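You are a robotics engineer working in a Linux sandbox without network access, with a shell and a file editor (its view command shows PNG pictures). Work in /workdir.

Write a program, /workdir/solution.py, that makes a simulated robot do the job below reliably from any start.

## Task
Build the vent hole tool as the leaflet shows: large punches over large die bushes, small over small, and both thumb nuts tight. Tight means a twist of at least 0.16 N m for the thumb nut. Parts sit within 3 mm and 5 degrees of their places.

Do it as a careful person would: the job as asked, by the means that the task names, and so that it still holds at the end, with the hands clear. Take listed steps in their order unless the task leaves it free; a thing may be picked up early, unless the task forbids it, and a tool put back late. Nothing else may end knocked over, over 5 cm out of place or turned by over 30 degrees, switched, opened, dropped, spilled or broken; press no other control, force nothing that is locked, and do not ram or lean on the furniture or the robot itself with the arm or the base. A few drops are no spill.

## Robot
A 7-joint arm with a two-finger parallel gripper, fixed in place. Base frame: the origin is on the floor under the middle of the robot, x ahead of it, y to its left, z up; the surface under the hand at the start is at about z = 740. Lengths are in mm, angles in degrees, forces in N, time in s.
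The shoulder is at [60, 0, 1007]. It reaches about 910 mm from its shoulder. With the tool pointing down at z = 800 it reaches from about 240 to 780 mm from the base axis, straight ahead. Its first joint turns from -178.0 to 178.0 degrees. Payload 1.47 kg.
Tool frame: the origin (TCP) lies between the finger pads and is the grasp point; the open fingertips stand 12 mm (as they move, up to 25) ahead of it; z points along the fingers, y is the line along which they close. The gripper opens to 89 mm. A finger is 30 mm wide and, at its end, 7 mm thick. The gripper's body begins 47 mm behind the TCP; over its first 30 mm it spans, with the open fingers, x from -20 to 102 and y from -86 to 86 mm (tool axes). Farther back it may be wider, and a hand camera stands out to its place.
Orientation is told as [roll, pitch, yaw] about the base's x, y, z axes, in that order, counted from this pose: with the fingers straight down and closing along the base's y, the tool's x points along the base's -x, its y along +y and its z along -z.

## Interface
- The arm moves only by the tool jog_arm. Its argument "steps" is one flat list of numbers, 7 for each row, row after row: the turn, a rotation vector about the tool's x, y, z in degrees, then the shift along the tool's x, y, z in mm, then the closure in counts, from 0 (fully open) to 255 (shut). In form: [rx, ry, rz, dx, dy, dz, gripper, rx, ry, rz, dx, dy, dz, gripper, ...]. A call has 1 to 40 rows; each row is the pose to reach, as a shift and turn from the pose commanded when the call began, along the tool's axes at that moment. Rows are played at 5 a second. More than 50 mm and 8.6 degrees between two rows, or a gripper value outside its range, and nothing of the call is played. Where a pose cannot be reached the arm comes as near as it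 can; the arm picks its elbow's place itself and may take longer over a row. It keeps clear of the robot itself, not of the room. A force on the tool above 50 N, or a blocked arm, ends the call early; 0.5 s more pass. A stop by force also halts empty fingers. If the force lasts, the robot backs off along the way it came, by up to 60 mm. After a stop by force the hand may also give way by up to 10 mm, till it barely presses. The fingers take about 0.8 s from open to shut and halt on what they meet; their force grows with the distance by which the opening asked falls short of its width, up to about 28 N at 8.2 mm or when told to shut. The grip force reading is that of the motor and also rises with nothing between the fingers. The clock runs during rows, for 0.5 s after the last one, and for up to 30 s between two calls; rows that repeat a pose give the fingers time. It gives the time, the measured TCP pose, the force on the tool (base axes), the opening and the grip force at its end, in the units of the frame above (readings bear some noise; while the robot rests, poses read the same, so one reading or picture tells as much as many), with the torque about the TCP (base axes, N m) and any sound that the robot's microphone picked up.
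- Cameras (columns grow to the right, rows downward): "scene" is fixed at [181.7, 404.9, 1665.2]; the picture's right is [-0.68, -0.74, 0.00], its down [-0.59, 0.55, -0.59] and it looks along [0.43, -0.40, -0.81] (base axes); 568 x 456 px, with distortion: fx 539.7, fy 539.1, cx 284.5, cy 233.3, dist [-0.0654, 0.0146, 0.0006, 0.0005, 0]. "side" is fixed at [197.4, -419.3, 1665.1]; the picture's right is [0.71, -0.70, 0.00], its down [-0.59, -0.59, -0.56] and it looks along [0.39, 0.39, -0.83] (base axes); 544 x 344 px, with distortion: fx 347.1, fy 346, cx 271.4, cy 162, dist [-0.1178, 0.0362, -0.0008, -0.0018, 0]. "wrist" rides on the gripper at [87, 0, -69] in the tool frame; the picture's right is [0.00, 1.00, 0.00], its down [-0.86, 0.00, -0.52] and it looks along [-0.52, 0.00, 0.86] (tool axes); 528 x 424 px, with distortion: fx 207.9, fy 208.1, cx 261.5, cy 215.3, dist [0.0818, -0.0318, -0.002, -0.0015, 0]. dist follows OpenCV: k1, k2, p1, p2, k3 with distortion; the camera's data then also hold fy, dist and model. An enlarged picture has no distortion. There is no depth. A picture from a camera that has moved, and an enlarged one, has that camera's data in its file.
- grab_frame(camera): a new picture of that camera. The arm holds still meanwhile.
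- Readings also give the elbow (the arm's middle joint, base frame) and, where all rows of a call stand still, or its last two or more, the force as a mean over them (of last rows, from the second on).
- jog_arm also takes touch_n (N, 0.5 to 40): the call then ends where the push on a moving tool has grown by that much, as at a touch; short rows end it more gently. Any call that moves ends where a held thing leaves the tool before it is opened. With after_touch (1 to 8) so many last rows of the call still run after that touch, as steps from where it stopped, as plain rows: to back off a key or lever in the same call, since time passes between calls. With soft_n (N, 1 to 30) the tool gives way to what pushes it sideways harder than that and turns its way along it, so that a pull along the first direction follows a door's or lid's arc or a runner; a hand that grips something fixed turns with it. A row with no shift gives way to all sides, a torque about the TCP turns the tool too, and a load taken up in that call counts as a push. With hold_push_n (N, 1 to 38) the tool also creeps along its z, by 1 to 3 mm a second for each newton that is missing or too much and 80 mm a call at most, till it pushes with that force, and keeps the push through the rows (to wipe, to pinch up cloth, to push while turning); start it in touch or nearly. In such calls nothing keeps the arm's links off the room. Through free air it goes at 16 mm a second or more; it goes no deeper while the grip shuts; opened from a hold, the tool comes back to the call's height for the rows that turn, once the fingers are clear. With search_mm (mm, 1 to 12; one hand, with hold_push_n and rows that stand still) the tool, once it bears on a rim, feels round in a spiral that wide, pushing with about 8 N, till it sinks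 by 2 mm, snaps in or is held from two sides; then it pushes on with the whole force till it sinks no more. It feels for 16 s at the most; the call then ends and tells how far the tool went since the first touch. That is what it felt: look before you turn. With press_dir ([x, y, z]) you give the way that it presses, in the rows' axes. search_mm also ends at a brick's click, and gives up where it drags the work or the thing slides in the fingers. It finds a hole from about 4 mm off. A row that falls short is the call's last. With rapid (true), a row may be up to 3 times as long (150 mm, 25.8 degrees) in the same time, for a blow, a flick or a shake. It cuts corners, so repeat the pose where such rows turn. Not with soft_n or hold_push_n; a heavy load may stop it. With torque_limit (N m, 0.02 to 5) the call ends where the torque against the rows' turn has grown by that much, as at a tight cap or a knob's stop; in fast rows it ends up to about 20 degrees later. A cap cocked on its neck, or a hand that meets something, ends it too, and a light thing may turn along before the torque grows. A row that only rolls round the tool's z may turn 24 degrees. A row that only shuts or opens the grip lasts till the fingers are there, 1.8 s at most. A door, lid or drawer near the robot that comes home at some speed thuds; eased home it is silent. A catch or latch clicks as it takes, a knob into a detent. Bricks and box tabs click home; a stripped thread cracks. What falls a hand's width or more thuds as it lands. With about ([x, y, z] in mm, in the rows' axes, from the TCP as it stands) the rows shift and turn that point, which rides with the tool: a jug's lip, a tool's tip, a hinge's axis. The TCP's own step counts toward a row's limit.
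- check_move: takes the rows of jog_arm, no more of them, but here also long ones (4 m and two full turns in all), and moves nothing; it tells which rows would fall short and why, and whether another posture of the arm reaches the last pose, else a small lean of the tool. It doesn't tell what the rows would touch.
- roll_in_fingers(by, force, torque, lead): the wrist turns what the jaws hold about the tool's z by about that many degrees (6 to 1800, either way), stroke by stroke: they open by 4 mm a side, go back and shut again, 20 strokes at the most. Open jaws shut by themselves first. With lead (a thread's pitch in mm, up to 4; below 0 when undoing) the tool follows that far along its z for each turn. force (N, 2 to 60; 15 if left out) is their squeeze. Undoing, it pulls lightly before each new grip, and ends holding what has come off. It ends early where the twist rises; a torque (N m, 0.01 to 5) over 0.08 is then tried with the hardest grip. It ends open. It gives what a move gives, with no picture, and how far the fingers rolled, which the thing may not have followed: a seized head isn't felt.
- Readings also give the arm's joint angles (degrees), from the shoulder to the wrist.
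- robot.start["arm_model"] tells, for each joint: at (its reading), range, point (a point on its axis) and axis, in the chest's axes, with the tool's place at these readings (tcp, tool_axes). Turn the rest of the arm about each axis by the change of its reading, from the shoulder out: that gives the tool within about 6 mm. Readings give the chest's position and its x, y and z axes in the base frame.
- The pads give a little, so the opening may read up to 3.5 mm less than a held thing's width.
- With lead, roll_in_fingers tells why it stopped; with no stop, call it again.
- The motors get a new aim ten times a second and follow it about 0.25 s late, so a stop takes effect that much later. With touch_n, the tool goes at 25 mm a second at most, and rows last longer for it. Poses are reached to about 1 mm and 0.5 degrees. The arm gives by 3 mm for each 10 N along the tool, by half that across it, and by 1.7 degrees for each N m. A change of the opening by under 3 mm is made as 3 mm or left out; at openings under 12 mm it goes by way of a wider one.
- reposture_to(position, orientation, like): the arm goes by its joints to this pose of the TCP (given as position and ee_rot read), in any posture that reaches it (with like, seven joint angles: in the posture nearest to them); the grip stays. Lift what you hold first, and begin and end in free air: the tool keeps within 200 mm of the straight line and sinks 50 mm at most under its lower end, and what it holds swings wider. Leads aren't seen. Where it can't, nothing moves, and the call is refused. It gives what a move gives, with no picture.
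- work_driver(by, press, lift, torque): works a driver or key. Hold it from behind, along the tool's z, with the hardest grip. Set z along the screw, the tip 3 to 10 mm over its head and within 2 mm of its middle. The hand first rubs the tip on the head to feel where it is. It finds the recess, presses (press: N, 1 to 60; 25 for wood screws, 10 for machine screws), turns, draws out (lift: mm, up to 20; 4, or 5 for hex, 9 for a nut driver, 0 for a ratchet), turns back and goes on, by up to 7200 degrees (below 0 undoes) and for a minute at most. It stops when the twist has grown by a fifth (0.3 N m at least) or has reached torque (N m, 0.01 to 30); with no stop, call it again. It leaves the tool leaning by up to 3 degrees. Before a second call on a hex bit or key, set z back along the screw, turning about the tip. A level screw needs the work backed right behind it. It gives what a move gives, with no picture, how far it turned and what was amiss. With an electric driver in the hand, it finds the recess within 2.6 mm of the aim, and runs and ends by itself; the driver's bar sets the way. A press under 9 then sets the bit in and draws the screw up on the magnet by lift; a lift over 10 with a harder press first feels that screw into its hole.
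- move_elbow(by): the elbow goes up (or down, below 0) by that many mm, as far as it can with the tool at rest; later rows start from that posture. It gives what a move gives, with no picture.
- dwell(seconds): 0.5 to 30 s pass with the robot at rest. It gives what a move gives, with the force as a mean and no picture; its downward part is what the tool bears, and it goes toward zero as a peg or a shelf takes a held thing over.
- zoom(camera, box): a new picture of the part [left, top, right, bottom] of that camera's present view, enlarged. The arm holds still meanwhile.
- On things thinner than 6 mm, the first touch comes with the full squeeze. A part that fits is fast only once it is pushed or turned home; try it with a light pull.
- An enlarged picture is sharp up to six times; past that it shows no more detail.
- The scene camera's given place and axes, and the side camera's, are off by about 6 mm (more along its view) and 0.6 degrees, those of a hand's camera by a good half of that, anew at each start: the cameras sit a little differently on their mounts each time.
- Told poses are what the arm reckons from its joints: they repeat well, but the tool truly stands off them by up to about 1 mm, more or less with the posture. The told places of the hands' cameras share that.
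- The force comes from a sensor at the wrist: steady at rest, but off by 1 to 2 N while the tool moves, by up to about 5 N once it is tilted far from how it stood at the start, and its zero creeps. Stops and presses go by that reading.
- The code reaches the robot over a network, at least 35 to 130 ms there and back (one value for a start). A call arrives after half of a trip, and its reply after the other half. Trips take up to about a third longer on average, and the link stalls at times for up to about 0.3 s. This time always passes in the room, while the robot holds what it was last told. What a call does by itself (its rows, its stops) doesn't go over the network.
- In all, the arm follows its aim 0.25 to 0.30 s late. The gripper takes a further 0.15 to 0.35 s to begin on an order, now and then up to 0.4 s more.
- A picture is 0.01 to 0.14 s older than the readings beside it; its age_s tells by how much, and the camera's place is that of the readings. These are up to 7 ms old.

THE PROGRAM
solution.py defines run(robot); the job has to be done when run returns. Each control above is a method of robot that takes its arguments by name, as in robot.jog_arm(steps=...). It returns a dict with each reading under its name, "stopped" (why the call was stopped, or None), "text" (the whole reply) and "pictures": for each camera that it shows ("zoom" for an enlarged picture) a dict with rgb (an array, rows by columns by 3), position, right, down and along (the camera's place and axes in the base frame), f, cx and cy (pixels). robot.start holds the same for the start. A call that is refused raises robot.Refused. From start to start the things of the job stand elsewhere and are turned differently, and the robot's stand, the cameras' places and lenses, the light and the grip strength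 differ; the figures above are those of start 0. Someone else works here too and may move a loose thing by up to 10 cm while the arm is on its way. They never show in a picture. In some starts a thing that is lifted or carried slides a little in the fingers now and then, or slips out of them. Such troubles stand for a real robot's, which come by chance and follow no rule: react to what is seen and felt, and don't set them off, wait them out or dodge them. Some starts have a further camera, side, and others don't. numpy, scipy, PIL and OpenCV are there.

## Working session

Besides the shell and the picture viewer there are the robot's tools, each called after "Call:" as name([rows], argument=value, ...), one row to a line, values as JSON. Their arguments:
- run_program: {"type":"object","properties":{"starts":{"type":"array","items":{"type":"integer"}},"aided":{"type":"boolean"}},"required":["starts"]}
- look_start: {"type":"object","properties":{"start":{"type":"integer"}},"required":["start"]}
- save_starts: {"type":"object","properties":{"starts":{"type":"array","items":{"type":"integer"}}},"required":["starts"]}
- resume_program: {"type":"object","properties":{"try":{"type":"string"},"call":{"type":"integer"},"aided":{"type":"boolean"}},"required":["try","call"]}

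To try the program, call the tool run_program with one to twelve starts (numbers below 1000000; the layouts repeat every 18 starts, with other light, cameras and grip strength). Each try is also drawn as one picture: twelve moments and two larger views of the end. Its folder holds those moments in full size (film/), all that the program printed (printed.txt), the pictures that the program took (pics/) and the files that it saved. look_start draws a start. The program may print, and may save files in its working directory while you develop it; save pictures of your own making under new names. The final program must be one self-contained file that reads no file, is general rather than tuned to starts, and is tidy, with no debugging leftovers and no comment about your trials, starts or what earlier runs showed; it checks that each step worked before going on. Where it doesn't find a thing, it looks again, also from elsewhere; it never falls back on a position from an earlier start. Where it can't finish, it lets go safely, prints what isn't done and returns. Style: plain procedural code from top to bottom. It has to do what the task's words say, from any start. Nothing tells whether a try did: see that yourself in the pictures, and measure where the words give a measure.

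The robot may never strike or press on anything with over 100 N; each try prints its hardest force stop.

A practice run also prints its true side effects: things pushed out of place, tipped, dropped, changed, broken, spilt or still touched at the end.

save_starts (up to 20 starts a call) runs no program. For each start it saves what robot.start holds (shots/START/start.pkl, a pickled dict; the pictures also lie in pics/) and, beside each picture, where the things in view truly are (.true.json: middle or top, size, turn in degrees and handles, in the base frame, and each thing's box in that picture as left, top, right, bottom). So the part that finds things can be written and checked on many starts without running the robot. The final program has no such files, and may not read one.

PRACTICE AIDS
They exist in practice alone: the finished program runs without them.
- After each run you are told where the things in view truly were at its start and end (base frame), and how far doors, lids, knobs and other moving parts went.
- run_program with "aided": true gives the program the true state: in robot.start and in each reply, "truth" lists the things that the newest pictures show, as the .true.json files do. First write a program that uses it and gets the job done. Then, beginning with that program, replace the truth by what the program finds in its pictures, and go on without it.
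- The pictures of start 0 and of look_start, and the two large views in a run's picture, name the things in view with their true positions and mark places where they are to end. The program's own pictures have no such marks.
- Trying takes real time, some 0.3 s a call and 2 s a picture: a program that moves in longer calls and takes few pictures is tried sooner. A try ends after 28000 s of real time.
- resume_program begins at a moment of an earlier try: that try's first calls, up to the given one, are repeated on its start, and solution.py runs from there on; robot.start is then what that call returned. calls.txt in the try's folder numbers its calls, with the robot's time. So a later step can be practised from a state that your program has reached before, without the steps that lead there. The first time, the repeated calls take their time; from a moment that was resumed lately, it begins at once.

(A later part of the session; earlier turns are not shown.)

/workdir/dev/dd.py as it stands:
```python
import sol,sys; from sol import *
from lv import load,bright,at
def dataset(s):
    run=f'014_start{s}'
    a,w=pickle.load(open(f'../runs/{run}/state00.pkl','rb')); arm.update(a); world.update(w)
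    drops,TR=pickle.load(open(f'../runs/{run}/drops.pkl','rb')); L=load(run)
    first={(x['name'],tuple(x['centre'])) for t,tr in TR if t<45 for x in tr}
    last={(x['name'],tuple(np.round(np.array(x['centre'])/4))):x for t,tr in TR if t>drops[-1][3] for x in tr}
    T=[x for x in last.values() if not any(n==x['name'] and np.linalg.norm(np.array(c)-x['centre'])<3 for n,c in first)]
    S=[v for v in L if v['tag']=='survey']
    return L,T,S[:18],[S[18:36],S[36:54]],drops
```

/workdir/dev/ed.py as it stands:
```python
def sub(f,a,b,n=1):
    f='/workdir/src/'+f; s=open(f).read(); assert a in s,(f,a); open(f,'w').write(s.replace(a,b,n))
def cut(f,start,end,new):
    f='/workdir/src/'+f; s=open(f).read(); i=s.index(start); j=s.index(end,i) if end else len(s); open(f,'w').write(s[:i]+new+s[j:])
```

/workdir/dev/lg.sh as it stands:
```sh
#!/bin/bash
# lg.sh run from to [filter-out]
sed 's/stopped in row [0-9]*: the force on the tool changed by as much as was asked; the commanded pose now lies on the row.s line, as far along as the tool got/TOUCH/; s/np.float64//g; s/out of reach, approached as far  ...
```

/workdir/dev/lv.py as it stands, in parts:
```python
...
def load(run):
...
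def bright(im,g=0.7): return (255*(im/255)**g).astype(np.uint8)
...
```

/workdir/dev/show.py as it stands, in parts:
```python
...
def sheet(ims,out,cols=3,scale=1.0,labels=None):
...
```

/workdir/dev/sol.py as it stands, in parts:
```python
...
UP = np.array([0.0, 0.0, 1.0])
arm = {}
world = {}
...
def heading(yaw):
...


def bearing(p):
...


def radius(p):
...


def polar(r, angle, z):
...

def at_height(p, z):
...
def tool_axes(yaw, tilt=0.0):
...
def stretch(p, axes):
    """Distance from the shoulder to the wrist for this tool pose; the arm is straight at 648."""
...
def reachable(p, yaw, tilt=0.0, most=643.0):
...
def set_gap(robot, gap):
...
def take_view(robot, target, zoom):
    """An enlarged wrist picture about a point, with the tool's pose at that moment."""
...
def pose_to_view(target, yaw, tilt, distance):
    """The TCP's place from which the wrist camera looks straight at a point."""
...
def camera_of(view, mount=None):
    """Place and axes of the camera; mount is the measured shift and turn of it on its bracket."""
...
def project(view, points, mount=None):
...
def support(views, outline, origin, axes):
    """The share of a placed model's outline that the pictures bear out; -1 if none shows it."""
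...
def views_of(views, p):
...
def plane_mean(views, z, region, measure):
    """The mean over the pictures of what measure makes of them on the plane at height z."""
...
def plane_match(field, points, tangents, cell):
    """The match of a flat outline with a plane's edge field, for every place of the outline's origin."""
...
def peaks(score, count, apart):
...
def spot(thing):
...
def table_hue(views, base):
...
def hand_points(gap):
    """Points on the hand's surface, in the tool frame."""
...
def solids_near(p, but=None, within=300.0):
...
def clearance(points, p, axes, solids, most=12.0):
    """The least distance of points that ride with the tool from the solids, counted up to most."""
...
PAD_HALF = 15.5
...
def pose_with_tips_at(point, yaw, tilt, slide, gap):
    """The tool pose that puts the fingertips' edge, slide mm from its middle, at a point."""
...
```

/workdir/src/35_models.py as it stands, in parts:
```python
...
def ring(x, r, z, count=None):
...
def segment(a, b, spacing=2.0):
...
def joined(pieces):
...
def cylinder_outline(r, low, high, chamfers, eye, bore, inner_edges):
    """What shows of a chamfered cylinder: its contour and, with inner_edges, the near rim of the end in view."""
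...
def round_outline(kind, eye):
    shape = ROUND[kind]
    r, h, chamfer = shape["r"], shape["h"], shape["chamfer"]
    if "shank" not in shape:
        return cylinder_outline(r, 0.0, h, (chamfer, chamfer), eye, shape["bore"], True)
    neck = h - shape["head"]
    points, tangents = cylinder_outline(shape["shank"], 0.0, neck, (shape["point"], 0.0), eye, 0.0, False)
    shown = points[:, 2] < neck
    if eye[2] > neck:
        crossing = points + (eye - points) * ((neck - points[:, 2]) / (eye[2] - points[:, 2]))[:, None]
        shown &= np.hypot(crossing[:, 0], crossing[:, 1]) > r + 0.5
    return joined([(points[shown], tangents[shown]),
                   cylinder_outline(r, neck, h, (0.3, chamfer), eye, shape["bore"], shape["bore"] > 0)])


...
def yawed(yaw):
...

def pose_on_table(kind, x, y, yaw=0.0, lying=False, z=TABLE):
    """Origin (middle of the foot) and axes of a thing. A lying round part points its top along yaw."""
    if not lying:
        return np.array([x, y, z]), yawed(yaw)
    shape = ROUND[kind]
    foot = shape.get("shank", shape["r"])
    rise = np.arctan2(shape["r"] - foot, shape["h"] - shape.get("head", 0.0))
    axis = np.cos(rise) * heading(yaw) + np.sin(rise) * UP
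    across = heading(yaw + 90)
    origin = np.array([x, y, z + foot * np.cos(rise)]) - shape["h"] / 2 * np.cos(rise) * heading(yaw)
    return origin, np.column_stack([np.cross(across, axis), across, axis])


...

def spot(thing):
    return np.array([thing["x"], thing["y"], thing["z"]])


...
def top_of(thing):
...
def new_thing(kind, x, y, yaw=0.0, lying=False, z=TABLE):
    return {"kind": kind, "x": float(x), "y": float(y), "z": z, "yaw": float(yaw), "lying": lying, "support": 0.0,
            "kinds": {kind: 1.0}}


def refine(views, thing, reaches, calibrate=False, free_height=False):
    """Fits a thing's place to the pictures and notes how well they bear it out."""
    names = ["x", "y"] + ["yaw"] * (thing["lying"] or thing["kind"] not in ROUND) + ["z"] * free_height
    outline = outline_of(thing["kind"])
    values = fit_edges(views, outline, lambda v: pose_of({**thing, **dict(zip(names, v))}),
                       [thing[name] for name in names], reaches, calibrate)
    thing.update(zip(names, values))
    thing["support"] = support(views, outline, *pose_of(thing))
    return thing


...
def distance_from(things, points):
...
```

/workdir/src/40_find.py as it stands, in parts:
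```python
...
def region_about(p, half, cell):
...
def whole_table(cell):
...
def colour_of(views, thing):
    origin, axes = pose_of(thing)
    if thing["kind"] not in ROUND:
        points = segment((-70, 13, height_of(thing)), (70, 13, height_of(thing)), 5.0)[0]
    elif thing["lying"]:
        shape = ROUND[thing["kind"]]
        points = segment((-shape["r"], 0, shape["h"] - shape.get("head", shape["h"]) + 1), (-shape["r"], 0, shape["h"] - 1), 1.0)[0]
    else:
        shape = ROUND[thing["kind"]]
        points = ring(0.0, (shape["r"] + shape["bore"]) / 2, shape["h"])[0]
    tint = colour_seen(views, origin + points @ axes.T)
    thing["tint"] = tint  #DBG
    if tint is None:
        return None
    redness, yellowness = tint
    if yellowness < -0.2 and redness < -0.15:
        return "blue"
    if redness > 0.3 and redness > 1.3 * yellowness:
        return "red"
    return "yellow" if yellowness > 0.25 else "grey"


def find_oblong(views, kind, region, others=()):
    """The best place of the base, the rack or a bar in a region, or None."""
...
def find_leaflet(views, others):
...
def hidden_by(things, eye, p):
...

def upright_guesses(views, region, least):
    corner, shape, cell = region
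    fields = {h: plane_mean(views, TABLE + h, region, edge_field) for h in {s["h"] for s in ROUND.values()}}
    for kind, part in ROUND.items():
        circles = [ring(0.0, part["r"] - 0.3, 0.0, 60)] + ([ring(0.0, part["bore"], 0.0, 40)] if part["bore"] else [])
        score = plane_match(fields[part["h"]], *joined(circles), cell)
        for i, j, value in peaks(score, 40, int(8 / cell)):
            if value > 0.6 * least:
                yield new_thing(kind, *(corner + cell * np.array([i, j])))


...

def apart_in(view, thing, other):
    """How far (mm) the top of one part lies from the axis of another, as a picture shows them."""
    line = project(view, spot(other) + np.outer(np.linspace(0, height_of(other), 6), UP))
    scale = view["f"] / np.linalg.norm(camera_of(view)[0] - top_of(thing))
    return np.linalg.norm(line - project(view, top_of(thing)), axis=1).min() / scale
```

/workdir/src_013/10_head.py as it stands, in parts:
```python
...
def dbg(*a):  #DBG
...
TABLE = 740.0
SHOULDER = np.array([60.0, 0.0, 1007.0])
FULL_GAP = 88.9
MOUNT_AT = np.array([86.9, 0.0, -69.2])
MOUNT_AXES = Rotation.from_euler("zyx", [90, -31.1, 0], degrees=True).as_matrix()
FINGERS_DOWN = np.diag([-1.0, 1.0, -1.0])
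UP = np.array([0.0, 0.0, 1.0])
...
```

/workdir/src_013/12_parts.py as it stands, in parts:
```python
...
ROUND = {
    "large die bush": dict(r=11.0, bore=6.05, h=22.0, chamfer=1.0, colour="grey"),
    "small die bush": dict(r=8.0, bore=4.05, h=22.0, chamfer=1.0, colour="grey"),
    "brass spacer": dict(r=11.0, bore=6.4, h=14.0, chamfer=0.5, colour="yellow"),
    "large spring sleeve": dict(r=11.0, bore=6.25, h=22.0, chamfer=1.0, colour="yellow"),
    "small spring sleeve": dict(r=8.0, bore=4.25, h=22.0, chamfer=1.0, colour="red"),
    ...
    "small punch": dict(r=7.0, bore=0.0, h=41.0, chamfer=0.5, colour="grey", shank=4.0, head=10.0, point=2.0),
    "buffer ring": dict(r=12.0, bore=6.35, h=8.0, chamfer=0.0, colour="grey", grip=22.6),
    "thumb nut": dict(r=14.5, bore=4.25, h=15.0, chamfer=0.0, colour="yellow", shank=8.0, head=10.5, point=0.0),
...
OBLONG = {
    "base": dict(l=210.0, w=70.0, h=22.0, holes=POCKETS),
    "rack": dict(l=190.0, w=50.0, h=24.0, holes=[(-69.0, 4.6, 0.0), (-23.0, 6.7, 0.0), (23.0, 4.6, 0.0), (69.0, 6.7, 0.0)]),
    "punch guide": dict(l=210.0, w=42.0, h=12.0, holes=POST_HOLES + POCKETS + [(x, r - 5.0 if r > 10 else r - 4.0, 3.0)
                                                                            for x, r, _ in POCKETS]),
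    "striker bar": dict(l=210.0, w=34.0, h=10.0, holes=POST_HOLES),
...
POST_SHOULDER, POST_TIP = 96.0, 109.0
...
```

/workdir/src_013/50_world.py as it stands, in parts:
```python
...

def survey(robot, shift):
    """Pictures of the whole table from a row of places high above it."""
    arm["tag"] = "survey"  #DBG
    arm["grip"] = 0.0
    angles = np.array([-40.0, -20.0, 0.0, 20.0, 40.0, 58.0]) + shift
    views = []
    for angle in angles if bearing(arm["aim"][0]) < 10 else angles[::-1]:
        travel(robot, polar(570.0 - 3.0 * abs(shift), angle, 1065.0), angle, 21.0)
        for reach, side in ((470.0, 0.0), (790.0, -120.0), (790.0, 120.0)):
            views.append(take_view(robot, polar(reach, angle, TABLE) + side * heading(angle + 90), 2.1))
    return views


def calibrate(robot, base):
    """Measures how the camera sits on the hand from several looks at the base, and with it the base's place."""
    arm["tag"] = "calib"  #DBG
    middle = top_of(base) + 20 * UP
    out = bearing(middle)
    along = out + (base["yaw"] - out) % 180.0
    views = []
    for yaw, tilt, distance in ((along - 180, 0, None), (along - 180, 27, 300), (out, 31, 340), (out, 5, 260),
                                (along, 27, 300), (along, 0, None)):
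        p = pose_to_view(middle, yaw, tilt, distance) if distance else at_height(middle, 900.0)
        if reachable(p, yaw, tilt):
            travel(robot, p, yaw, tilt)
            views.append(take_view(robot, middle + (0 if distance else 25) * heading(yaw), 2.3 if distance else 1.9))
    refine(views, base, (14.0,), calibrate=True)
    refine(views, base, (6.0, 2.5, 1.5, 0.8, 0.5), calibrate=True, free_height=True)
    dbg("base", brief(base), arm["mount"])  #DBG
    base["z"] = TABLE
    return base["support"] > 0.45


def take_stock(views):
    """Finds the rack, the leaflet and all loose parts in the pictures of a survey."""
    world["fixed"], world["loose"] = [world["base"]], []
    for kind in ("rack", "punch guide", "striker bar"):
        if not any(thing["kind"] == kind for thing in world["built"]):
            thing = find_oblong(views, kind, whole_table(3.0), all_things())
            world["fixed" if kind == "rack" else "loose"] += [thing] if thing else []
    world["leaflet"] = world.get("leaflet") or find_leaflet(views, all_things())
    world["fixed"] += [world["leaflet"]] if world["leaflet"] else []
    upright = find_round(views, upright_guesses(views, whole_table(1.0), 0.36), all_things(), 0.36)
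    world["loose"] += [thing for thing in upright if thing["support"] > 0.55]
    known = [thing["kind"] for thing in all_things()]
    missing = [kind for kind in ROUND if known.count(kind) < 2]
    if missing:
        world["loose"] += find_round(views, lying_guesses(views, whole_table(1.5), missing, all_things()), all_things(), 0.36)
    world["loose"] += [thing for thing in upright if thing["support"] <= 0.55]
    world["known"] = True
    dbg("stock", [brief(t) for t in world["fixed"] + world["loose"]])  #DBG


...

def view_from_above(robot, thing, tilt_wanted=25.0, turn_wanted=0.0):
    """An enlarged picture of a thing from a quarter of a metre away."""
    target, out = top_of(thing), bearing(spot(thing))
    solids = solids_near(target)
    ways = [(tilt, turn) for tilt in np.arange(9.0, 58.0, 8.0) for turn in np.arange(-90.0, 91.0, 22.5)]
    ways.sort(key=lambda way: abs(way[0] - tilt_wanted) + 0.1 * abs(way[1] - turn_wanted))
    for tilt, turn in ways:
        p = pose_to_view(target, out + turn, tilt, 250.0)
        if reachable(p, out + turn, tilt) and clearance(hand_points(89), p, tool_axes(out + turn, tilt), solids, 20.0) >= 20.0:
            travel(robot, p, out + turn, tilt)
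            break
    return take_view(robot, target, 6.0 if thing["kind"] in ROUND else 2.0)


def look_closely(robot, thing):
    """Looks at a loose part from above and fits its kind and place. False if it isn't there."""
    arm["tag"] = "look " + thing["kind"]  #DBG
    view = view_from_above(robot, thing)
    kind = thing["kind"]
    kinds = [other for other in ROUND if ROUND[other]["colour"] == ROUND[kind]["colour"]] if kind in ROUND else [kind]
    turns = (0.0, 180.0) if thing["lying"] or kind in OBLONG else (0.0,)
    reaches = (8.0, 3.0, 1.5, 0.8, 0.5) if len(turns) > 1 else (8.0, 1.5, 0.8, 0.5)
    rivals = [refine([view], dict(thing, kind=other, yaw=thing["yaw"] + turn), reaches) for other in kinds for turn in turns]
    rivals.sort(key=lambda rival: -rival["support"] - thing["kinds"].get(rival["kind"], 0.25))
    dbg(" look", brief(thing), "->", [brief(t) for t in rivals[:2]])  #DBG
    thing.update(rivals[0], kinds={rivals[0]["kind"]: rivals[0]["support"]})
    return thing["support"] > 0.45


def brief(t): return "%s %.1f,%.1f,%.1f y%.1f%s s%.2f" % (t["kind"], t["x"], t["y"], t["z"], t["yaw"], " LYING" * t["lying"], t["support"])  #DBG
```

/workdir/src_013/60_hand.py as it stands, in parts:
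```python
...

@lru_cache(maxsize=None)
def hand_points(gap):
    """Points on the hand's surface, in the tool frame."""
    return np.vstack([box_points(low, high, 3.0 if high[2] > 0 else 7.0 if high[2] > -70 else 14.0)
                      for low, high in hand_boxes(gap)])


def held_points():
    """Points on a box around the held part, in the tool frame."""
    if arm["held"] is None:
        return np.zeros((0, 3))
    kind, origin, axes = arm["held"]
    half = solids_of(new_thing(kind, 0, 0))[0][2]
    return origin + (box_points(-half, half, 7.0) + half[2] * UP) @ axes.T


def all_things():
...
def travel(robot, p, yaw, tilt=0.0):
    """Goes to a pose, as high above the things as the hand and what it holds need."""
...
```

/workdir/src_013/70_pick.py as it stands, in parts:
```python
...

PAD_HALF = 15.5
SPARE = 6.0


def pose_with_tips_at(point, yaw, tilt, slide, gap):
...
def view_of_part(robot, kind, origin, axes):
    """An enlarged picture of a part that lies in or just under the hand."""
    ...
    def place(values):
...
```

View /workdir/pics/a.png

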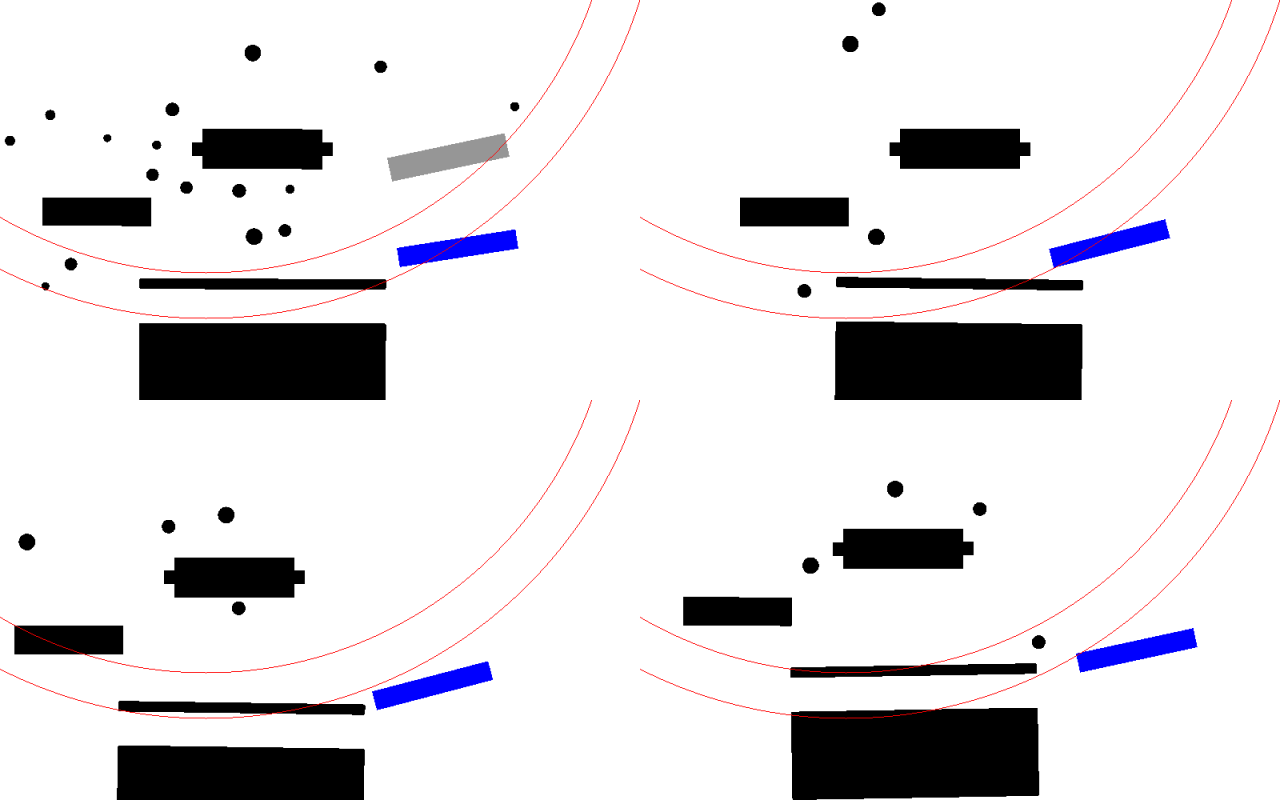

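```bash
cd /workdir/dev; cat > t12.py <<'E'
import sol,sys,glob; from sol import *
for s in (6,11,17):
    f=sorted(glob.glob(f'../runs/013_start{s}/state*.pkl')); f=f[min(15,len(f)-1)]
    a,w=pickle.load(open(f,'rb')); arm.update(a); world.update(w)
    bar=[t for t in w['loose'] if t['kind']=='striker bar'][0]
    out = bar["yaw"] + 90.0 + 180.0 * (heading(bar["yaw"] + 90.0) @ heading(bearing(spot(bar))) < 0)
    print(s)
    for tilt in (28,36,44,52,60):
        row=[]
        for shift in (0,-20,-40,-60,-80):
            corner = spot(bar) + (17+8*np.tan(np.radians(tilt)) + 5.0) * heading(out) + shift * heading(out+90) + 2.5 * UP
            p = pose_with_tips_at(corner, out, tilt, -PAD_HALF, 55)[0]
            row.append('%.0f/%.0f c%.0f'%(stretch(p,tool_axes(out,tilt)),stretch(p+30*UP,tool_axes(out,tilt)),clearance(hand_points(55),p,tool_axes(out,tilt),solids_near(p,bar))))
        print('  ',tilt,*row)
E
python3 t12.py; W=150 ./lg.sh 013_start9 490 640 | head -40
```

```text
6
   28 660/658 c12 651/649 c12 643/641 c12 635/633 c12 628/626 c12
   36 638/636 c12 630/627 c12 621/618 c12 614/611 c12 606/603 c12
   44 622/618 c12 614/609 c12 605/601 c12 597/593 c12 590/585 c12
   52 612/606 c12 603/597 c12 595/589 c12 587/581 c12 580/574 c12
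   60 607/600 c12 598/592 c12 590/583 c12 583/576 c12 576/569 c12
11
   28 689/688 c12 685/683 c12 680/678 c12 676/675 c12 673/671 c6
   36 667/664 c12 662/659 c12 658/655 c12 654/651 c12 650/647 c6
   44 650/646 c12 645/641 c12 641/637 c12 637/633 c12 634/629 c8
   52 640/634 c12 635/629 c12 631/625 c12 628/621 c12 624/618 c8
   60 637/630 c12 633/625 c12 629/621 c12 626/618 c12 623/615 c8
17
   28 702/701 c12 693/692 c12 685/683 c12 677/676 c12 670/668 c12
   36 681/678 c12 672/669 c12 663/661 c12 655/653 c12 648/645 c12
   44 664/661 c12 655/652 c12 647/643 c12 639/635 c12 631/627 c12
   52 653/648 c12 645/639 c12 636/631 c12 628/623 c12 621/615 c12
   60 648/642 c12 640/633 c12 631/625 c12 624/617 c12 617/610 c12
 492.5   down 0 [0.8  0.25 0.2 ] [-0.5, 0.4, 0.0]
 496.3  seated None [0.31 0.29 0.  ] s0.69
 496.3 STEP 15 striker bar call 332
 501.5  look striker bar 725.5,461.0,740.0 y284.3 s0.91 -> ['striker bar 725.3,462.0,740.0 y284.3 s0.94', 'striker bar 725.3,462.0,740.0 y464.3 s0.94'
 501.5  no grasp
 501.5  drag 140.0 36.0 [-0.97 -0.25 -0.  ]
 518.5  look striker bar 589.5,427.5,740.0 y284.3 s0.94 -> ['striker bar 590.5,429.3,740.0 y283.9 s0.93', 'striker bar 590.5,429.3,740.0 y463.9 s0.93'
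 523.0  hover room 6.0 cost 0.0 turn -115 tilt 0 slide 0 z 2.0 True [0.15 0.24 0.  ] yaw 0.1 s0.91
 527.1  taken gap 34.0 err [ 0.07  0.08 -0.04] [0.06] s0.92
 535.6  held [-0.57] s0.93 [-0.05 -0.51 -0.11] s0.93 gap 34.0
 537.0   lined up [-0.09 -0.03  3.1 ] yaw 0 0.0 j3 28
 539.8   down 0 [0.61 0.27 0.  ] [-2.9, -0.7, 3.8]
 544.4  seated None [ 0.45 -0.39  0.  ] s0.91
 544.4 STEP 16 buffer ring call 357
 548.2  look buffer ring 808.4,-73.1,740.0 y0.0 s0.82 -> ['buffer ring 808.5,-72.1,740.0 y0.0 s0.89', 'large die bush 810.0,-72.3,740.0 y0.0 s0.82']
 550.0  hover room 6.0 cost 10.1 turn 7 tilt 12 slide -9 z 3.1 False [-0.14  0.11  0.  ] yaw 0.0 s0.80
 554.4  taken gap 23.2 err [ 0.17  0.11 -0.62] [-0.14] s0.65
 558.8  held [-0.5] s0.59 [-1.37 -2.66 -0.34] s0.62 gap 22.7
 562.4  set down buffer ring 588.2,-112.3,740.0 y168.0 s0.00 [-0.05  0.29 -0.1 ]
 568.4  look buffer ring 588.2,-112.3,740.0 y168.0 s1.00 -> ['buffer ring 587.9,-112.1,740.0 y168.0 s0.89', 'large die bush 589.4,-112.4,740.0 y168.0 
 570.5  hover room 6.0 cost 0.0 turn 0 tilt 0 slide 0 z 2.0 True [-0.03 -0.14  0.  ] yaw 0.0 s0.68
 574.7  taken gap 22.7 err [ 0.15 -0.32 -0.55] [0.02] s0.46
 578.9  held [-0.] s0.45 [-1.03 -1.01  1.26] s0.67 gap 22.7
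 578.9  SLID [-1.03 -1.01  1.26]
 580.0  held [0.] s0.66 [0.07 0.08 0.09] s0.66 gap 22.7
 581.4   lined up [-0.07  0.35  2.92] yaw -75 0.0 j3 9
 583.6   down 0 [ 0.37  0.16 -1.98] [-0.8, 0.3, 2.2]
 587.2  seated None [0.28 0.09 0.  ] s0.47
 587.2 STEP 17 buffer ring call 393
 591.0  look buffer ring 315.6,57.2,740.0 y0.0 s0.80 -> ['buffer ring 316.1,57.0,740.0 y0.0 s0.87', 'large die bush 316.4,55.6,740.0 y0.0 s0.81']
 592.9  hover room 6.0 cost 11.7 turn -97 tilt 24 slide -13 z 2.7 False [0.18 0.12 0.  ] yaw 0.0 s0.78
 597.2  taken gap 21.9 err [-0.11  0.19  0.11] [-0.27] s0.28
 604.2  held [0.25] s0.40 [-2.34 -5.43 -1.55] s0.63 gap 21.9
 604.2  SLID [-2.34 -5.43 -1.55]
 605.3  held [-0.02] s0.63 [ 0.16  0.16 -0.21] s0.63 gap 21.9
 609.1  set down buffer ring 380.2,79.8,740.0 y254.0 s0.00 [-0.19 -0.04 -5.36]
 617.5    stop: out of reach [ 0.55 -2.68 -4.84] [-0.8, -0.1, -0.5]
 617.5  look buffer ring 380.2,79.8,740.0 y254.0 s1.00 -> ['buffer ring 380.4,82.2,740.0 y254.0 s0.87', 'large die bush 381.6,81.0,740.0 y254.0 s0.82'
 622.2  hover room 6.0 cost 0.0 turn 0 tilt 0 slide 0 z 2.0 True [0.4  0.03 0.  ] yaw 0.0 s0.78
 626.3  taken gap 23.2 err [0.06 0.43 0.05] [-0.12] s0.63
```

```bash
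cd /workdir/dev; W=170 ./lg.sh 013_start9 626 760 | head -32; python3 - <<'E'
from lv import *
L=load('013_start9'); print([(round(l['time']),l['tag']) for l in L if 630<l['time']<740 and l['tag']!='survey'])
E
```

```text
 626.3  taken gap 23.2 err [0.06 0.43 0.05] [-0.12] s0.63
 630.5    stop: out of reach [-8.22 -9.99 -3.3 ] [-0.3, 0.2, -0.4]
 633.5  held [-0.01] s0.49 [-1.45 -1.43  1.09] s0.70 gap 23.2
 633.5  SLID [-1.45 -1.43  1.09]
 634.5  held [-0.01] s0.74 [-0.11 -0.13 -0.16] s0.74 gap 23.2
 638.5  set down buffer ring 460.5,291.0,740.0 y216.0 s0.00 [ 0.11 -0.11 -2.9 ]
 649.7  upright [35.5, -11.9, 0.5, 120.8, 0.1, 49.9, 0.1]
 651.5  look buffer ring 460.5,291.0,740.0 y216.0 s1.00 -> ['buffer ring 461.8,291.7,740.0 y216.0 s0.88', 'large die bush 462.9,292.4,740.0 y216.0 s0.75']
 653.6  hover room 6.0 cost 0.0 turn 0 tilt 0 slide 0 z 2.0 True [0.19 0.13 0.  ] yaw 0.0 s0.80
 657.7  taken gap 22.7 err [0.23 0.02 0.15] [0.04] s0.53
 662.0  held [-10.62] s0.02 [ 9.2  -0.09  5.25] s0.04 gap 22.7
 663.4   lined up [ 0.11 -0.17  3.1 ] yaw -60 0.0 j3 -2
 665.9   down 0 [ 0.01  0.03 -1.6 ] [-0.8, 0.0, 2.2]
 669.5  seated None [5.18 2.73 0.  ] s0.22
 671.8  seated -45.0 [ 2.27 -0.55  0.  ] s0.18
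 675.4  seated 45.0 [0.34 0.33 0.  ] s0.23
 702.6  look buffer ring 462.0,291.4,740.0 y0.0 s0.83 -> ['buffer ring 462.2,291.2,740.0 y0.0 s0.87', 'large die bush 463.4,292.0,740.0 y0.0 s0.75']
 704.7  hover room 6.0 cost 0.0 turn 0 tilt 0 slide 0 z 2.0 True [-0.13  0.54  0.  ] yaw 0.0 s0.79
 708.9  taken gap 22.7 err [ 0.06 -0.12  0.55] [-0.43] s0.57
 713.1  held [-10.67] s-0.01 [9.39 0.65 1.81] s0.06 gap 22.7
 714.5   lined up [ 0.15 -0.31  3.  ] yaw -60 0.0 j3 -2
 716.9   down 0 [ 0.25 -0.41 -2.3 ] [-1.1, -0.2, 3.3]
 720.7  seated None [5.08 3.05 0.  ] s0.23
 723.1  seated -45.0 [ 3.18 -0.77  0.  ] s0.23
 726.6  seated 45.0 [1.7 2.5 0. ] s0.22
 752.3  look buffer ring 461.8,291.3,740.0 y0.0 s0.81 -> ['buffer ring 462.2,291.3,740.0 y0.0 s0.87', 'large die bush 463.5,292.1,740.0 y0.0 s0.74']
 754.4  hover room 6.0 cost 0.0 turn 0 tilt 0 slide 0 z 2.0 True [ 0.14 -0.07  0.  ] yaw 0.0 s0.79
 758.5  taken gap 22.7 err [ 0.2  -0.43  0.15] [-0.11] s0.56
[(634, 'held buffer ring'), (634, 'held buffer ring'), (652, 'look buffer ring'), (654, 'hover buffer ring'), (658, 'taken buffer ring'), (662, 'held buffer ring'), (670, 'seated buffer ring'), (672, 'seated buffer ring'), (675, 'seated buffer ring'), (703, 'look buffer ring'), (705, 'hover buffer ring'), (709, 'taken buffer ring'), (713, 'held buffer ring'), (721, 'seated buffer ring'), (723, 'seated buffer ring'), (727, 'seated buffer ring')]
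```

```bash
cd /workdir/dev; cat > v9.py <<'E'
from dd import *
from show import sheet
ims=[];lab=[]
for s in (3,7,10,33):
    L,T,S0,SS,drops=dataset(s); world['hue']=table_hue(S0,world['base']); sol.dbg=lambda *a:None
    d=[d for d in drops if d[0]=='thumb nut'][0]
    V=sorted(views_of(SS[0]+SS[1],at_height(d[2],750)),key=lambda v:np.linalg.norm(project(v,at_height(d[2],750))-[264,212]))[:2]
    for v in V:
        u=project(v,at_height(d[2],750)).astype(int); im=cv2.copyMakeBorder(bright(v['rgb']),100,100,100,100,0)[u[1]:u[1]+200,u[0]:u[0]+200]
        ims.append(im);lab.append(s)
sheet(ims,'../pics/a.png',4,2,lab)
E
python3 v9.py
```

```text
(no output)
```

View /workdir/pics/a.png

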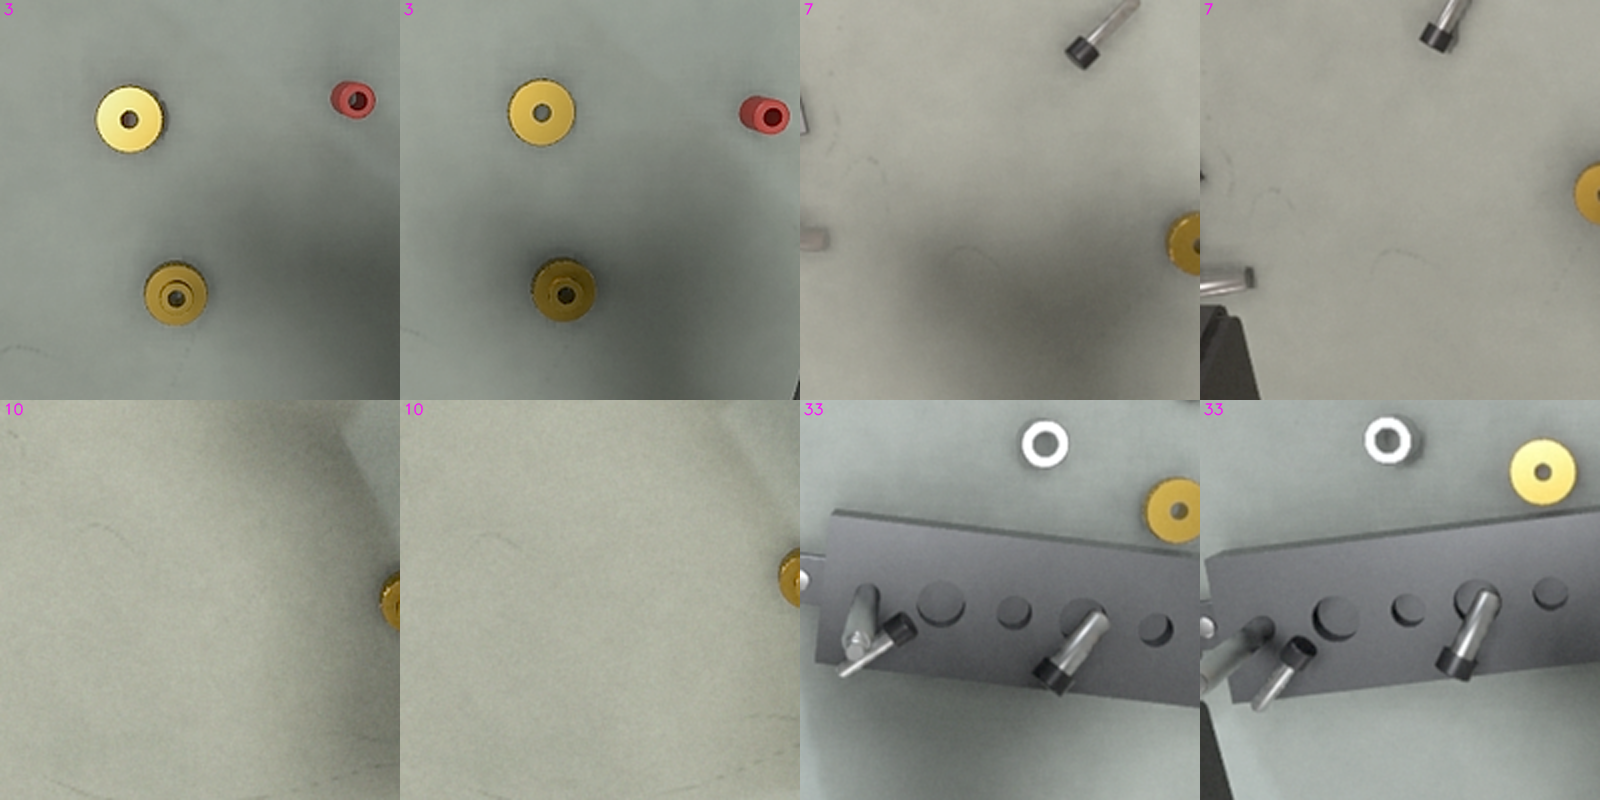

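```bash
cd /workdir/dev; python3 - <<'E'
from ed import *
# ---- models
sub('12_parts.py','grip=22.6','grip=22.0')
sub('35_models.py','''cylinder_outline(shape["shank"], 0.0, neck, (shape["point"], 0.0), eye, 0.0, False)''','''cylinder_outline(shape["shank"], 0.0, neck, (shape["point"], 0.0), eye, shape["bore"], shape["bore"] > 0)''')
sub('35_models.py','''(0.3, chamfer), eye, shape["bore"], shape["bore"] > 0)])''','''(0.3, chamfer), eye, shape["bore"] * (eye[2] > neck), shape["bore"] > 0)])''')
cut('35_models.py','def pose_on_table','def spot','''def neck_of(kind):
    """The height at which a round part's widest piece begins."""
    return ROUND[kind]["h"] - ROUND[kind].get("head", ROUND[kind]["h"])


def pose_of(thing):
    """Origin (middle of the foot) and axes of a thing. A lying round part points its top along its yaw."""
    kind, yaw = thing["kind"], thing["yaw"]
    if thing["inverted"]:
        return top_of(thing), yawed(yaw) * [1.0, -1.0, -1.0]
    if not thing["lying"]:
        return spot(thing), yawed(yaw)
    shape = ROUND[kind]
    foot = shape["shank"] if "punch" in kind else shape["r"]
    rise = np.arctan2(shape["r"] - foot, neck_of(kind))
    axis, across = np.cos(rise) * heading(yaw) + np.sin(rise) * UP, heading(yaw + 90)
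    origin = spot(thing) + np.cos(rise) * (foot * UP - shape["h"] / 2 * heading(yaw))
    return origin, np.column_stack([np.cross(across, axis), across, axis])


''')
sub('35_models.py','''"lying": lying, "support": 0.0,
            "kinds": {kind: 1.0}}''','''"lying": lying,
            "inverted": False, "support": 0.0, "kinds": {kind: 1.0}}''')
sub('35_models.py','''["yaw"] * (thing["lying"] or thing["kind"] not in ROUND)''','''["yaw"] * (thing["kind"] not in ROUND)''')
# ---- finding
sub('40_find.py','''        points = segment((-shape["r"], 0, shape["h"] - shape.get("head", shape["h"]) + 1), (-shape["r"], 0, shape["h"] - 1), 1.0)[0]''',
'''        points = np.vstack([segment((-0.8 * shape["r"], side * shape["r"], neck_of(thing["kind"]) + 1),
                                    (-0.8 * shape["r"], side * shape["r"], shape["h"] - 1), 1.0)[0] for side in (-0.5, 0.0, 0.5)])''')
cut('40_find.py','def upright_guesses','def apart_in','''def top_circles(kind):
    part = ROUND[kind]
    return joined([ring(0.0, part["r"] - 0.3, 0.0, 60)] + ([ring(0.0, part["bore"], 0.0, 40)] if part["bore"] else []))


def find_standing(views, others):
    """The round parts that stand on the table clear of the other things, the surest first."""
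    corner, _, cell = region = whole_table(1.0)
    fields = {h: plane_mean(views, TABLE + h, region, edge_field) for h in {part["h"] for part in ROUND.values()}}
    fitted = []
    for kind, part in ROUND.items():
        for i, j, value in peaks(plane_match(fields[part["h"]], *top_circles(kind), cell), 40, 8):
            thing = new_thing(kind, *(corner + cell * np.array([i, j])))
            if (value > 0.22 and 200 < radius(spot(thing)) < 920
                    and distance_from(others, spot(thing) + 2 * UP) > 0.7 * part.get("shank", part["r"])):
                shown = [v for v in views_of(views, top_of(thing)) if not hidden_by(others, camera_of(v)[0], top_of(thing))]
                if shown and colour_of(shown, thing) == part["colour"]:
                    fitted.append(refine(shown, thing, (1.2, 0.6)))
    found = []
    for thing in sorted(fitted, key=lambda thing: -thing["support"]):
        shown = views_of(views, top_of(thing))
        taken = [other for other in found if np.hypot(thing["x"] - other["x"], thing["y"] - other["y"]) < 15
                 or np.mean([apart_in(view, thing, other) < 7 for view in shown] or [1]) > 0.4]
        if thing["support"] > 0.36 and not taken:
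            thing["kinds"] = {}
            found.append(thing)
        for other in taken or [thing]:
            other["kinds"].setdefault(thing["kind"], thing["support"])
    return found


def find_standing_on(views, kind, base, others):
    """The likeliest places of a part that stands on the work or in it, at any height."""
    corner, _, cell = region = region_about(spot(base), 120.0, 1.0)
    part, guesses = ROUND[kind], []
    for z in np.arange(TABLE + 10.0, TABLE + POST_TIP + 2.0, 3.0):
        field = plane_mean(views, z + part["h"], region, edge_field)
        for i, j, value in peaks(plane_match(field, *top_circles(kind), cell), 6, 6):
            thing = new_thing(kind, *(corner + cell * np.array([i, j])), z=z)
            waist = spot(thing) + ring(0.0, part["r"] - 1.0, part["h"] - min(part["h"] / 2, 7.0))[0]
            if distance_from(others, waist).min() > 0.5 and distance_from(others, spot(thing) + ring(0.0, 6.0, 0.0)[0]).min() < 4.0:
                guesses.append(dict(thing, support=value))
    guesses = [thing for thing in sorted(guesses, key=lambda thing: -thing["support"])[:12]
               if colour_of(views, thing) == part["colour"]]
    return [refine(views, thing, (2.0, 1.2, 0.6), free_height=True) for thing in guesses[:5]]


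def lying_pattern(kind, yaw, cell):
    """A lying part from above: its edges, with lines along its shaded side, and a filter for the area it covers."""
    shape, neck = ROUND[kind], neck_of(kind)
    origin, axes = pose_of(new_thing(kind, 0.0, 0.0, yaw, True))
    r, low, high = (shape["shank"], 0.0, neck) if "punch" in kind else (shape["r"], neck, shape["h"])
    lines = [segment((-r, side * r, low + 2), (-r, side * r, high - 2), 1.5) for side in (-0.5, -0.2, 0.2, 0.5)]
    points, tangents = joined([round_outline(kind, (1e4 * UP - origin) @ axes)] + lines)
    tangents = (tangents @ axes.T)[:, :2]
    steps = cell * np.arange(-int(27 / cell), int(27 / cell) + 1)
    along, across, _ = (np.dstack(np.meshgrid(steps, steps, 0.0, indexing="ij")) @ yawed(yaw)).transpose(2, 0, 1)
    half_width = np.where(along + shape["h"] / 2 < neck, shape.get("shank", 0.0), shape["r"])
    outside = np.maximum(np.abs(across) - half_width, np.abs(along) - shape["h"] / 2)
    area, rim = np.clip(-outside, 0.0, 3.0), np.clip(2.5 - np.abs(outside - 2.5), 0.0, 1.0)
    return (origin + points @ axes.T, tangents / np.linalg.norm(tangents, axis=1, keepdims=True),
            np.float32(area / area.sum() - rim / rim.sum()))


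def find_lying(views, kind, z, region, others, count):
    """The likeliest places in a region of a part that lies on its side, on the table or on a face at height z."""
    corner, shape, cell = region
    r = ROUND[kind]["r"]
    cells = np.dstack(np.meshgrid(*(corner[k] + cell * np.arange(shape[k]) for k in (0, 1)), z, indexing="ij"))
    if z == TABLE:
        possible = distance_from(others, cells + 3.0 * UP) > 3.0
    else:
        possible = (distance_from(others, cells + r * UP) > 3.0) & (distance_from(others, cells) < 3.0)
    field, cover = plane_mean(views, z + r, region, edge_field), plane_mean(views, z + r, region, off_table)[..., 0]
    best, best_yaw = np.zeros(shape), np.zeros(shape)
    for yaw in np.arange(0.0, 360.0 if neck_of(kind) else 180.0, 4.0 if cell < 1.0 else 12.0):
        points, tangents, area = lying_pattern(kind, yaw, cell)
        score = plane_match(field, points, tangents, cell)
        if z == TABLE:
            score = 0.5 * score + 0.5 * cv2.filter2D(cover, -1, area)
        best_yaw[score > best], best = yaw, np.maximum(best, score)
    found = [dict(new_thing(kind, *cells[i, j, :2], best_yaw[i, j], True, z), support=value)
             for i, j, value in peaks(best * possible, count, int(15 / cell))]
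    return [thing for thing in found if thing["support"] > 0.25 and colour_of(views, thing) == ROUND[kind]["colour"]]


''')
# ---- world
cut('50_world.py','def survey','def calibrate','''def survey(robot):
    """Pictures of the whole table from a row of places high above it, other ones each time."""
    arm["tag"] = "survey"  #DBG
    shift = (0.0, 7.0, -7.0, 3.0, -11.0)[world["surveys"] % 5]
    world["surveys"] += 1
    angles = np.array([-40.0, -20.0, 0.0, 20.0, 40.0, 58.0]) + shift
    views = []
    for angle in angles if bearing(arm["aim"][0]) < 10 else angles[::-1]:
        travel(robot, polar(570.0 - 3.0 * abs(shift), angle, 1065.0), angle, 21.0)
        if arm["grip"] > 0:
            set_gap(robot, FULL_GAP)
        for reach, side in ((470.0, 0.0), (790.0, -120.0), (790.0, 120.0)):
            views.append(take_view(robot, polar(reach, angle, TABLE) + side * heading(angle + 90), 2.1))
    return views


''')
cut('50_world.py','def take_stock','def brief','''def view_from_above(robot, thing, tilt_wanted=25.0, turn_wanted=0.0):
    """An enlarged picture of a thing from a quarter of a metre away."""
    target, out = top_of(thing), bearing(spot(thing))
    solids = solids_near(target)
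    ways = [(tilt, turn) for tilt in np.arange(9.0, 58.0, 8.0) for turn in np.arange(-90.0, 91.0, 22.5)]
    ways.sort(key=lambda way: abs(way[0] - tilt_wanted) + 0.1 * abs(way[1] - turn_wanted))
    for tilt, turn in ways:
        p = pose_to_view(target, out + turn, tilt, 250.0)
        if reachable(p, out + turn, tilt) and clearance(hand_points(89), p, tool_axes(out + turn, tilt), solids, 20.0) >= 20.0:
            travel(robot, p, out + turn, tilt)
            break
    return take_view(robot, target, 2.0 if thing["kind"] not in ROUND else 4.5 if thing["lying"] else 6.0)


def look_closely(robot, thing):
    """Looks at a loose part from above and fits its kind and place. False if it isn't there."""
    arm["tag"] = "look " + thing["kind"]  #DBG
    kind, view = thing["kind"], view_from_above(robot, thing, 31.0 if thing["lying"] else 25.0)
    if thing["lying"]:
        rivals = find_lying([view], kind, thing["z"], region_about(spot(thing), 40.0, 0.5), world["fixed"] + world["built"], 3)
        rivals = [rival for rival in rivals if np.linalg.norm(spot(rival) - spot(thing)) < 20.0] or [dict(thing, support=0.0)]
    elif kind in OBLONG:
        rivals = [refine([view], dict(thing, yaw=thing["yaw"] + turn), (8.0, 3.0, 1.5, 0.8, 0.5)) for turn in (0.0, 180.0)]
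    else:
        alike = [other for other in ROUND if other == kind or ROUND[other]["colour"] == ROUND[kind]["colour"] and thing["z"] == TABLE]
        rivals = [refine([view], dict(thing, kind=other, inverted=False), (8.0, 1.5, 0.8, 0.5)) for other in alike]
    best = max(rivals, key=lambda rival: rival["support"] + thing["kinds"].get(rival["kind"], 0.25))
    if best["kind"] == "thumb nut" and not best["lying"]:
        collar = ring(0.0, ROUND["thumb nut"]["shank"], ROUND["thumb nut"]["h"])
        best["inverted"] = support([view], lambda eye: collar, *pose_of(best)) > 0.25
        dbg(" collar %.2f" % support([view], lambda eye: collar, *pose_of(dict(best, inverted=False))))  #DBG
    dbg(" look", brief(thing), "->", [brief(t) for t in sorted(rivals, key=lambda t: (t is not best, -t["support"]))[:2]])  #DBG
    thing.update(best, kinds={best["kind"]: best["support"]})
    return thing["support"] > 0.45


def is_seated(robot, seat, turns=(None, -45.0, 45.0)):
    """Looks at a seat from where the hand is and, if that leaves doubt, from farther off."""
    arm["tag"] = "seated " + seat["kind"]  #DBG
    for turn in turns:
        view = view_of_part(robot, seat["kind"], *pose_of(seat)) if turn is None else view_from_above(robot, seat, 9.0, turn)
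        seen = refine([view], dict(seat), (6.0, 1.0, 0.5))
        dbg(" seated", turn, spot(seen) - spot(seat), "s%.2f" % seen["support"])  #DBG
        if seen["support"] > 0.35 and np.linalg.norm(spot(seen) - spot(seat)) < 2.0:
            return True
    return False


def is_short(kind):
    return sum(thing["kind"] == kind for thing in all_things()) < (2 if kind in ROUND else 1)


def seek_part(robot, kind, views, views_of_work, doubtful):
    """Looks closely at the likeliest places of a part that isn't plainly standing on the table, until it is found."""
    base = world["base"]
    places = [dict(thing) for thing in doubtful if kind in thing["kinds"] and distance_from(all_things(), spot(thing) + 2 * UP) > 4.0]
    places += find_lying(views, kind, TABLE, whole_table(1.5), all_things(), 12)
    if views_of_work:
        places += find_standing_on(views_of_work, kind, base, all_things())
        for z in {top_of(thing)[2] for thing in [base] + world["built"]}:
            places += find_lying(views_of_work, kind, z, region_about(spot(base), 135.0, 1.0), all_things(), 3)

    def promise(thing):
        in_vain = sum(np.linalg.norm(spot(thing) - place) < 10.0 for place in world["empty"])
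        far = min([np.linalg.norm((spot(thing) - place)[:2]) for place in world["falls"]] or [0.0])
        return thing["support"] - 0.15 * in_vain - 0.0004 * far

    dbg("seek", kind, [brief(t)[len(t["kind"]):] for t in sorted(places, key=promise)[::-1][:6]])  #DBG
    for _ in range(min(len(places), 6)):
        thing = max(places, key=promise)
        places.remove(thing)
        seats = [seat for seat in world["seats"] if seat["kind"] == kind != "thumb nut" and seat not in world["built"]
                 and not thing["lying"] and np.linalg.norm(spot(seat) - spot(thing)) < 2.2]
        if distance_from(world["loose"], spot(thing) + 2 * UP) < 3.0:
            continue
        if not look_closely(robot, thing):
            world["empty"].append(spot(thing))
        elif seats:
            world["built"].append(seats[0])
        else:
            world["loose"].append(thing)
        if not is_short(kind):
            return


def check_work(robot):
    """After a fall: pictures of the work. Sleeves may have been knocked off, and a bar may have dropped into place."""
    arm["tag"] = "work"  #DBG
    views = [view_from_above(robot, world["base"], tilt, turn) for tilt, turn in ((9.0, -67.5), (33.0, 0.0), (9.0, 67.5))]
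    for seat in world["seats"]:
        covered = distance_from(world["built"], top_of(seat) + 3.0 * UP) < 0
        if "sleeve" in seat["kind"] and seat in world["built"] and not covered and not is_seated(robot, seat, (-45.0, 45.0)):
            world["built"].remove(seat)
        if seat["kind"] in OBLONG and is_short(seat["kind"]) and is_seated(robot, seat, (-45.0, 45.0)):
            world["built"].append(seat)
    return views


def take_stock(robot, views):
    """Finds the rack, the leaflet and all loose parts in the pictures of a survey, and looks for those that it misses."""
    world["fixed"], world["loose"] = [world["base"]], []
    for kind in ("rack", "punch guide", "striker bar"):
        thing = is_short(kind) and find_oblong(views, kind, whole_table(3.0), all_things())
        world["fixed" if kind == "rack" else "loose"] += [thing] if thing else []
    world["leaflet"] = world["leaflet"] or find_leaflet(views, all_things())
    world["fixed"] += [world["leaflet"]] if world["leaflet"] else []
    standing = find_standing(views, all_things())
    world["loose"] += [thing for thing in standing if thing["support"] > 0.55]
    doubtful = [thing for thing in standing if thing["support"] <= 0.55]
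    views_of_work = world["falls"] and any(is_short(kind) for kind in (*ROUND, *OBLONG)) and check_work(robot)
    for kind in filter(is_short, ROUND):
        seek_part(robot, kind, views, views_of_work, doubtful)
    world["loose"] += [thing for thing in doubtful if distance_from(all_things(), spot(thing) + 2 * UP) > 8.0]
    world["known"] = True
    dbg("stock", [brief(t) for t in world["fixed"] + world["loose"]])  #DBG


def learn_table(robot):
    """Finds the base, measures the camera's mount on it and takes stock. False if the base isn't found."""
    for _ in range(3):
        views = survey(robot)
        base = find_oblong(views, "base", whole_table(3.0))
        if base:
            world["fixed"] = [thing for thing in (base, find_leaflet(views, [base])) if thing]
            if calibrate(robot, base):
                world["base"], world["hue"] = base, table_hue(views, base)
                take_stock(robot, views)
                return True
            arm["mount"] = np.zeros(6)
    return False


''')
sub('50_world.py','''" LYING" * t["lying"]''','''" LYING" * t["lying"] + " INV" * int(t["inverted"])''')
# ---- hand
sub('60_hand.py','''def held_points():''','''@lru_cache(maxsize=None)
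def grip_points(span):
    """The hand shut on something so wide, and opened just clear of it."""
    return np.vstack([hand_points(span + SPARE), hand_points(span)])


def held_points():''')
sub('70_pick.py','''PAD_HALF = 15.5
SPARE = 6.0

''','')
sub('10_head.py','''FULL_GAP = 88.9
''','''FULL_GAP = 88.9
SPARE = 6.0
PAD_HALF = 15.5
''')
E
sed -n 1,12p ../src/70_pick.py
```

```text
# ---------------------------------------------------------------- picking up and setting down


def pose_with_tips_at(point, yaw, tilt, slide, gap):
    """The tool pose that puts the fingertips' edge, slide mm from its middle, at a point."""
    return point - tool_axes(yaw, tilt) @ [slide, 0.0, tip_ahead(gap)], yaw, tilt


def lowest_edge(tilt, slide):
    """The least height of that place on the edge, with the fingers' lower corners clear of the table."""
```

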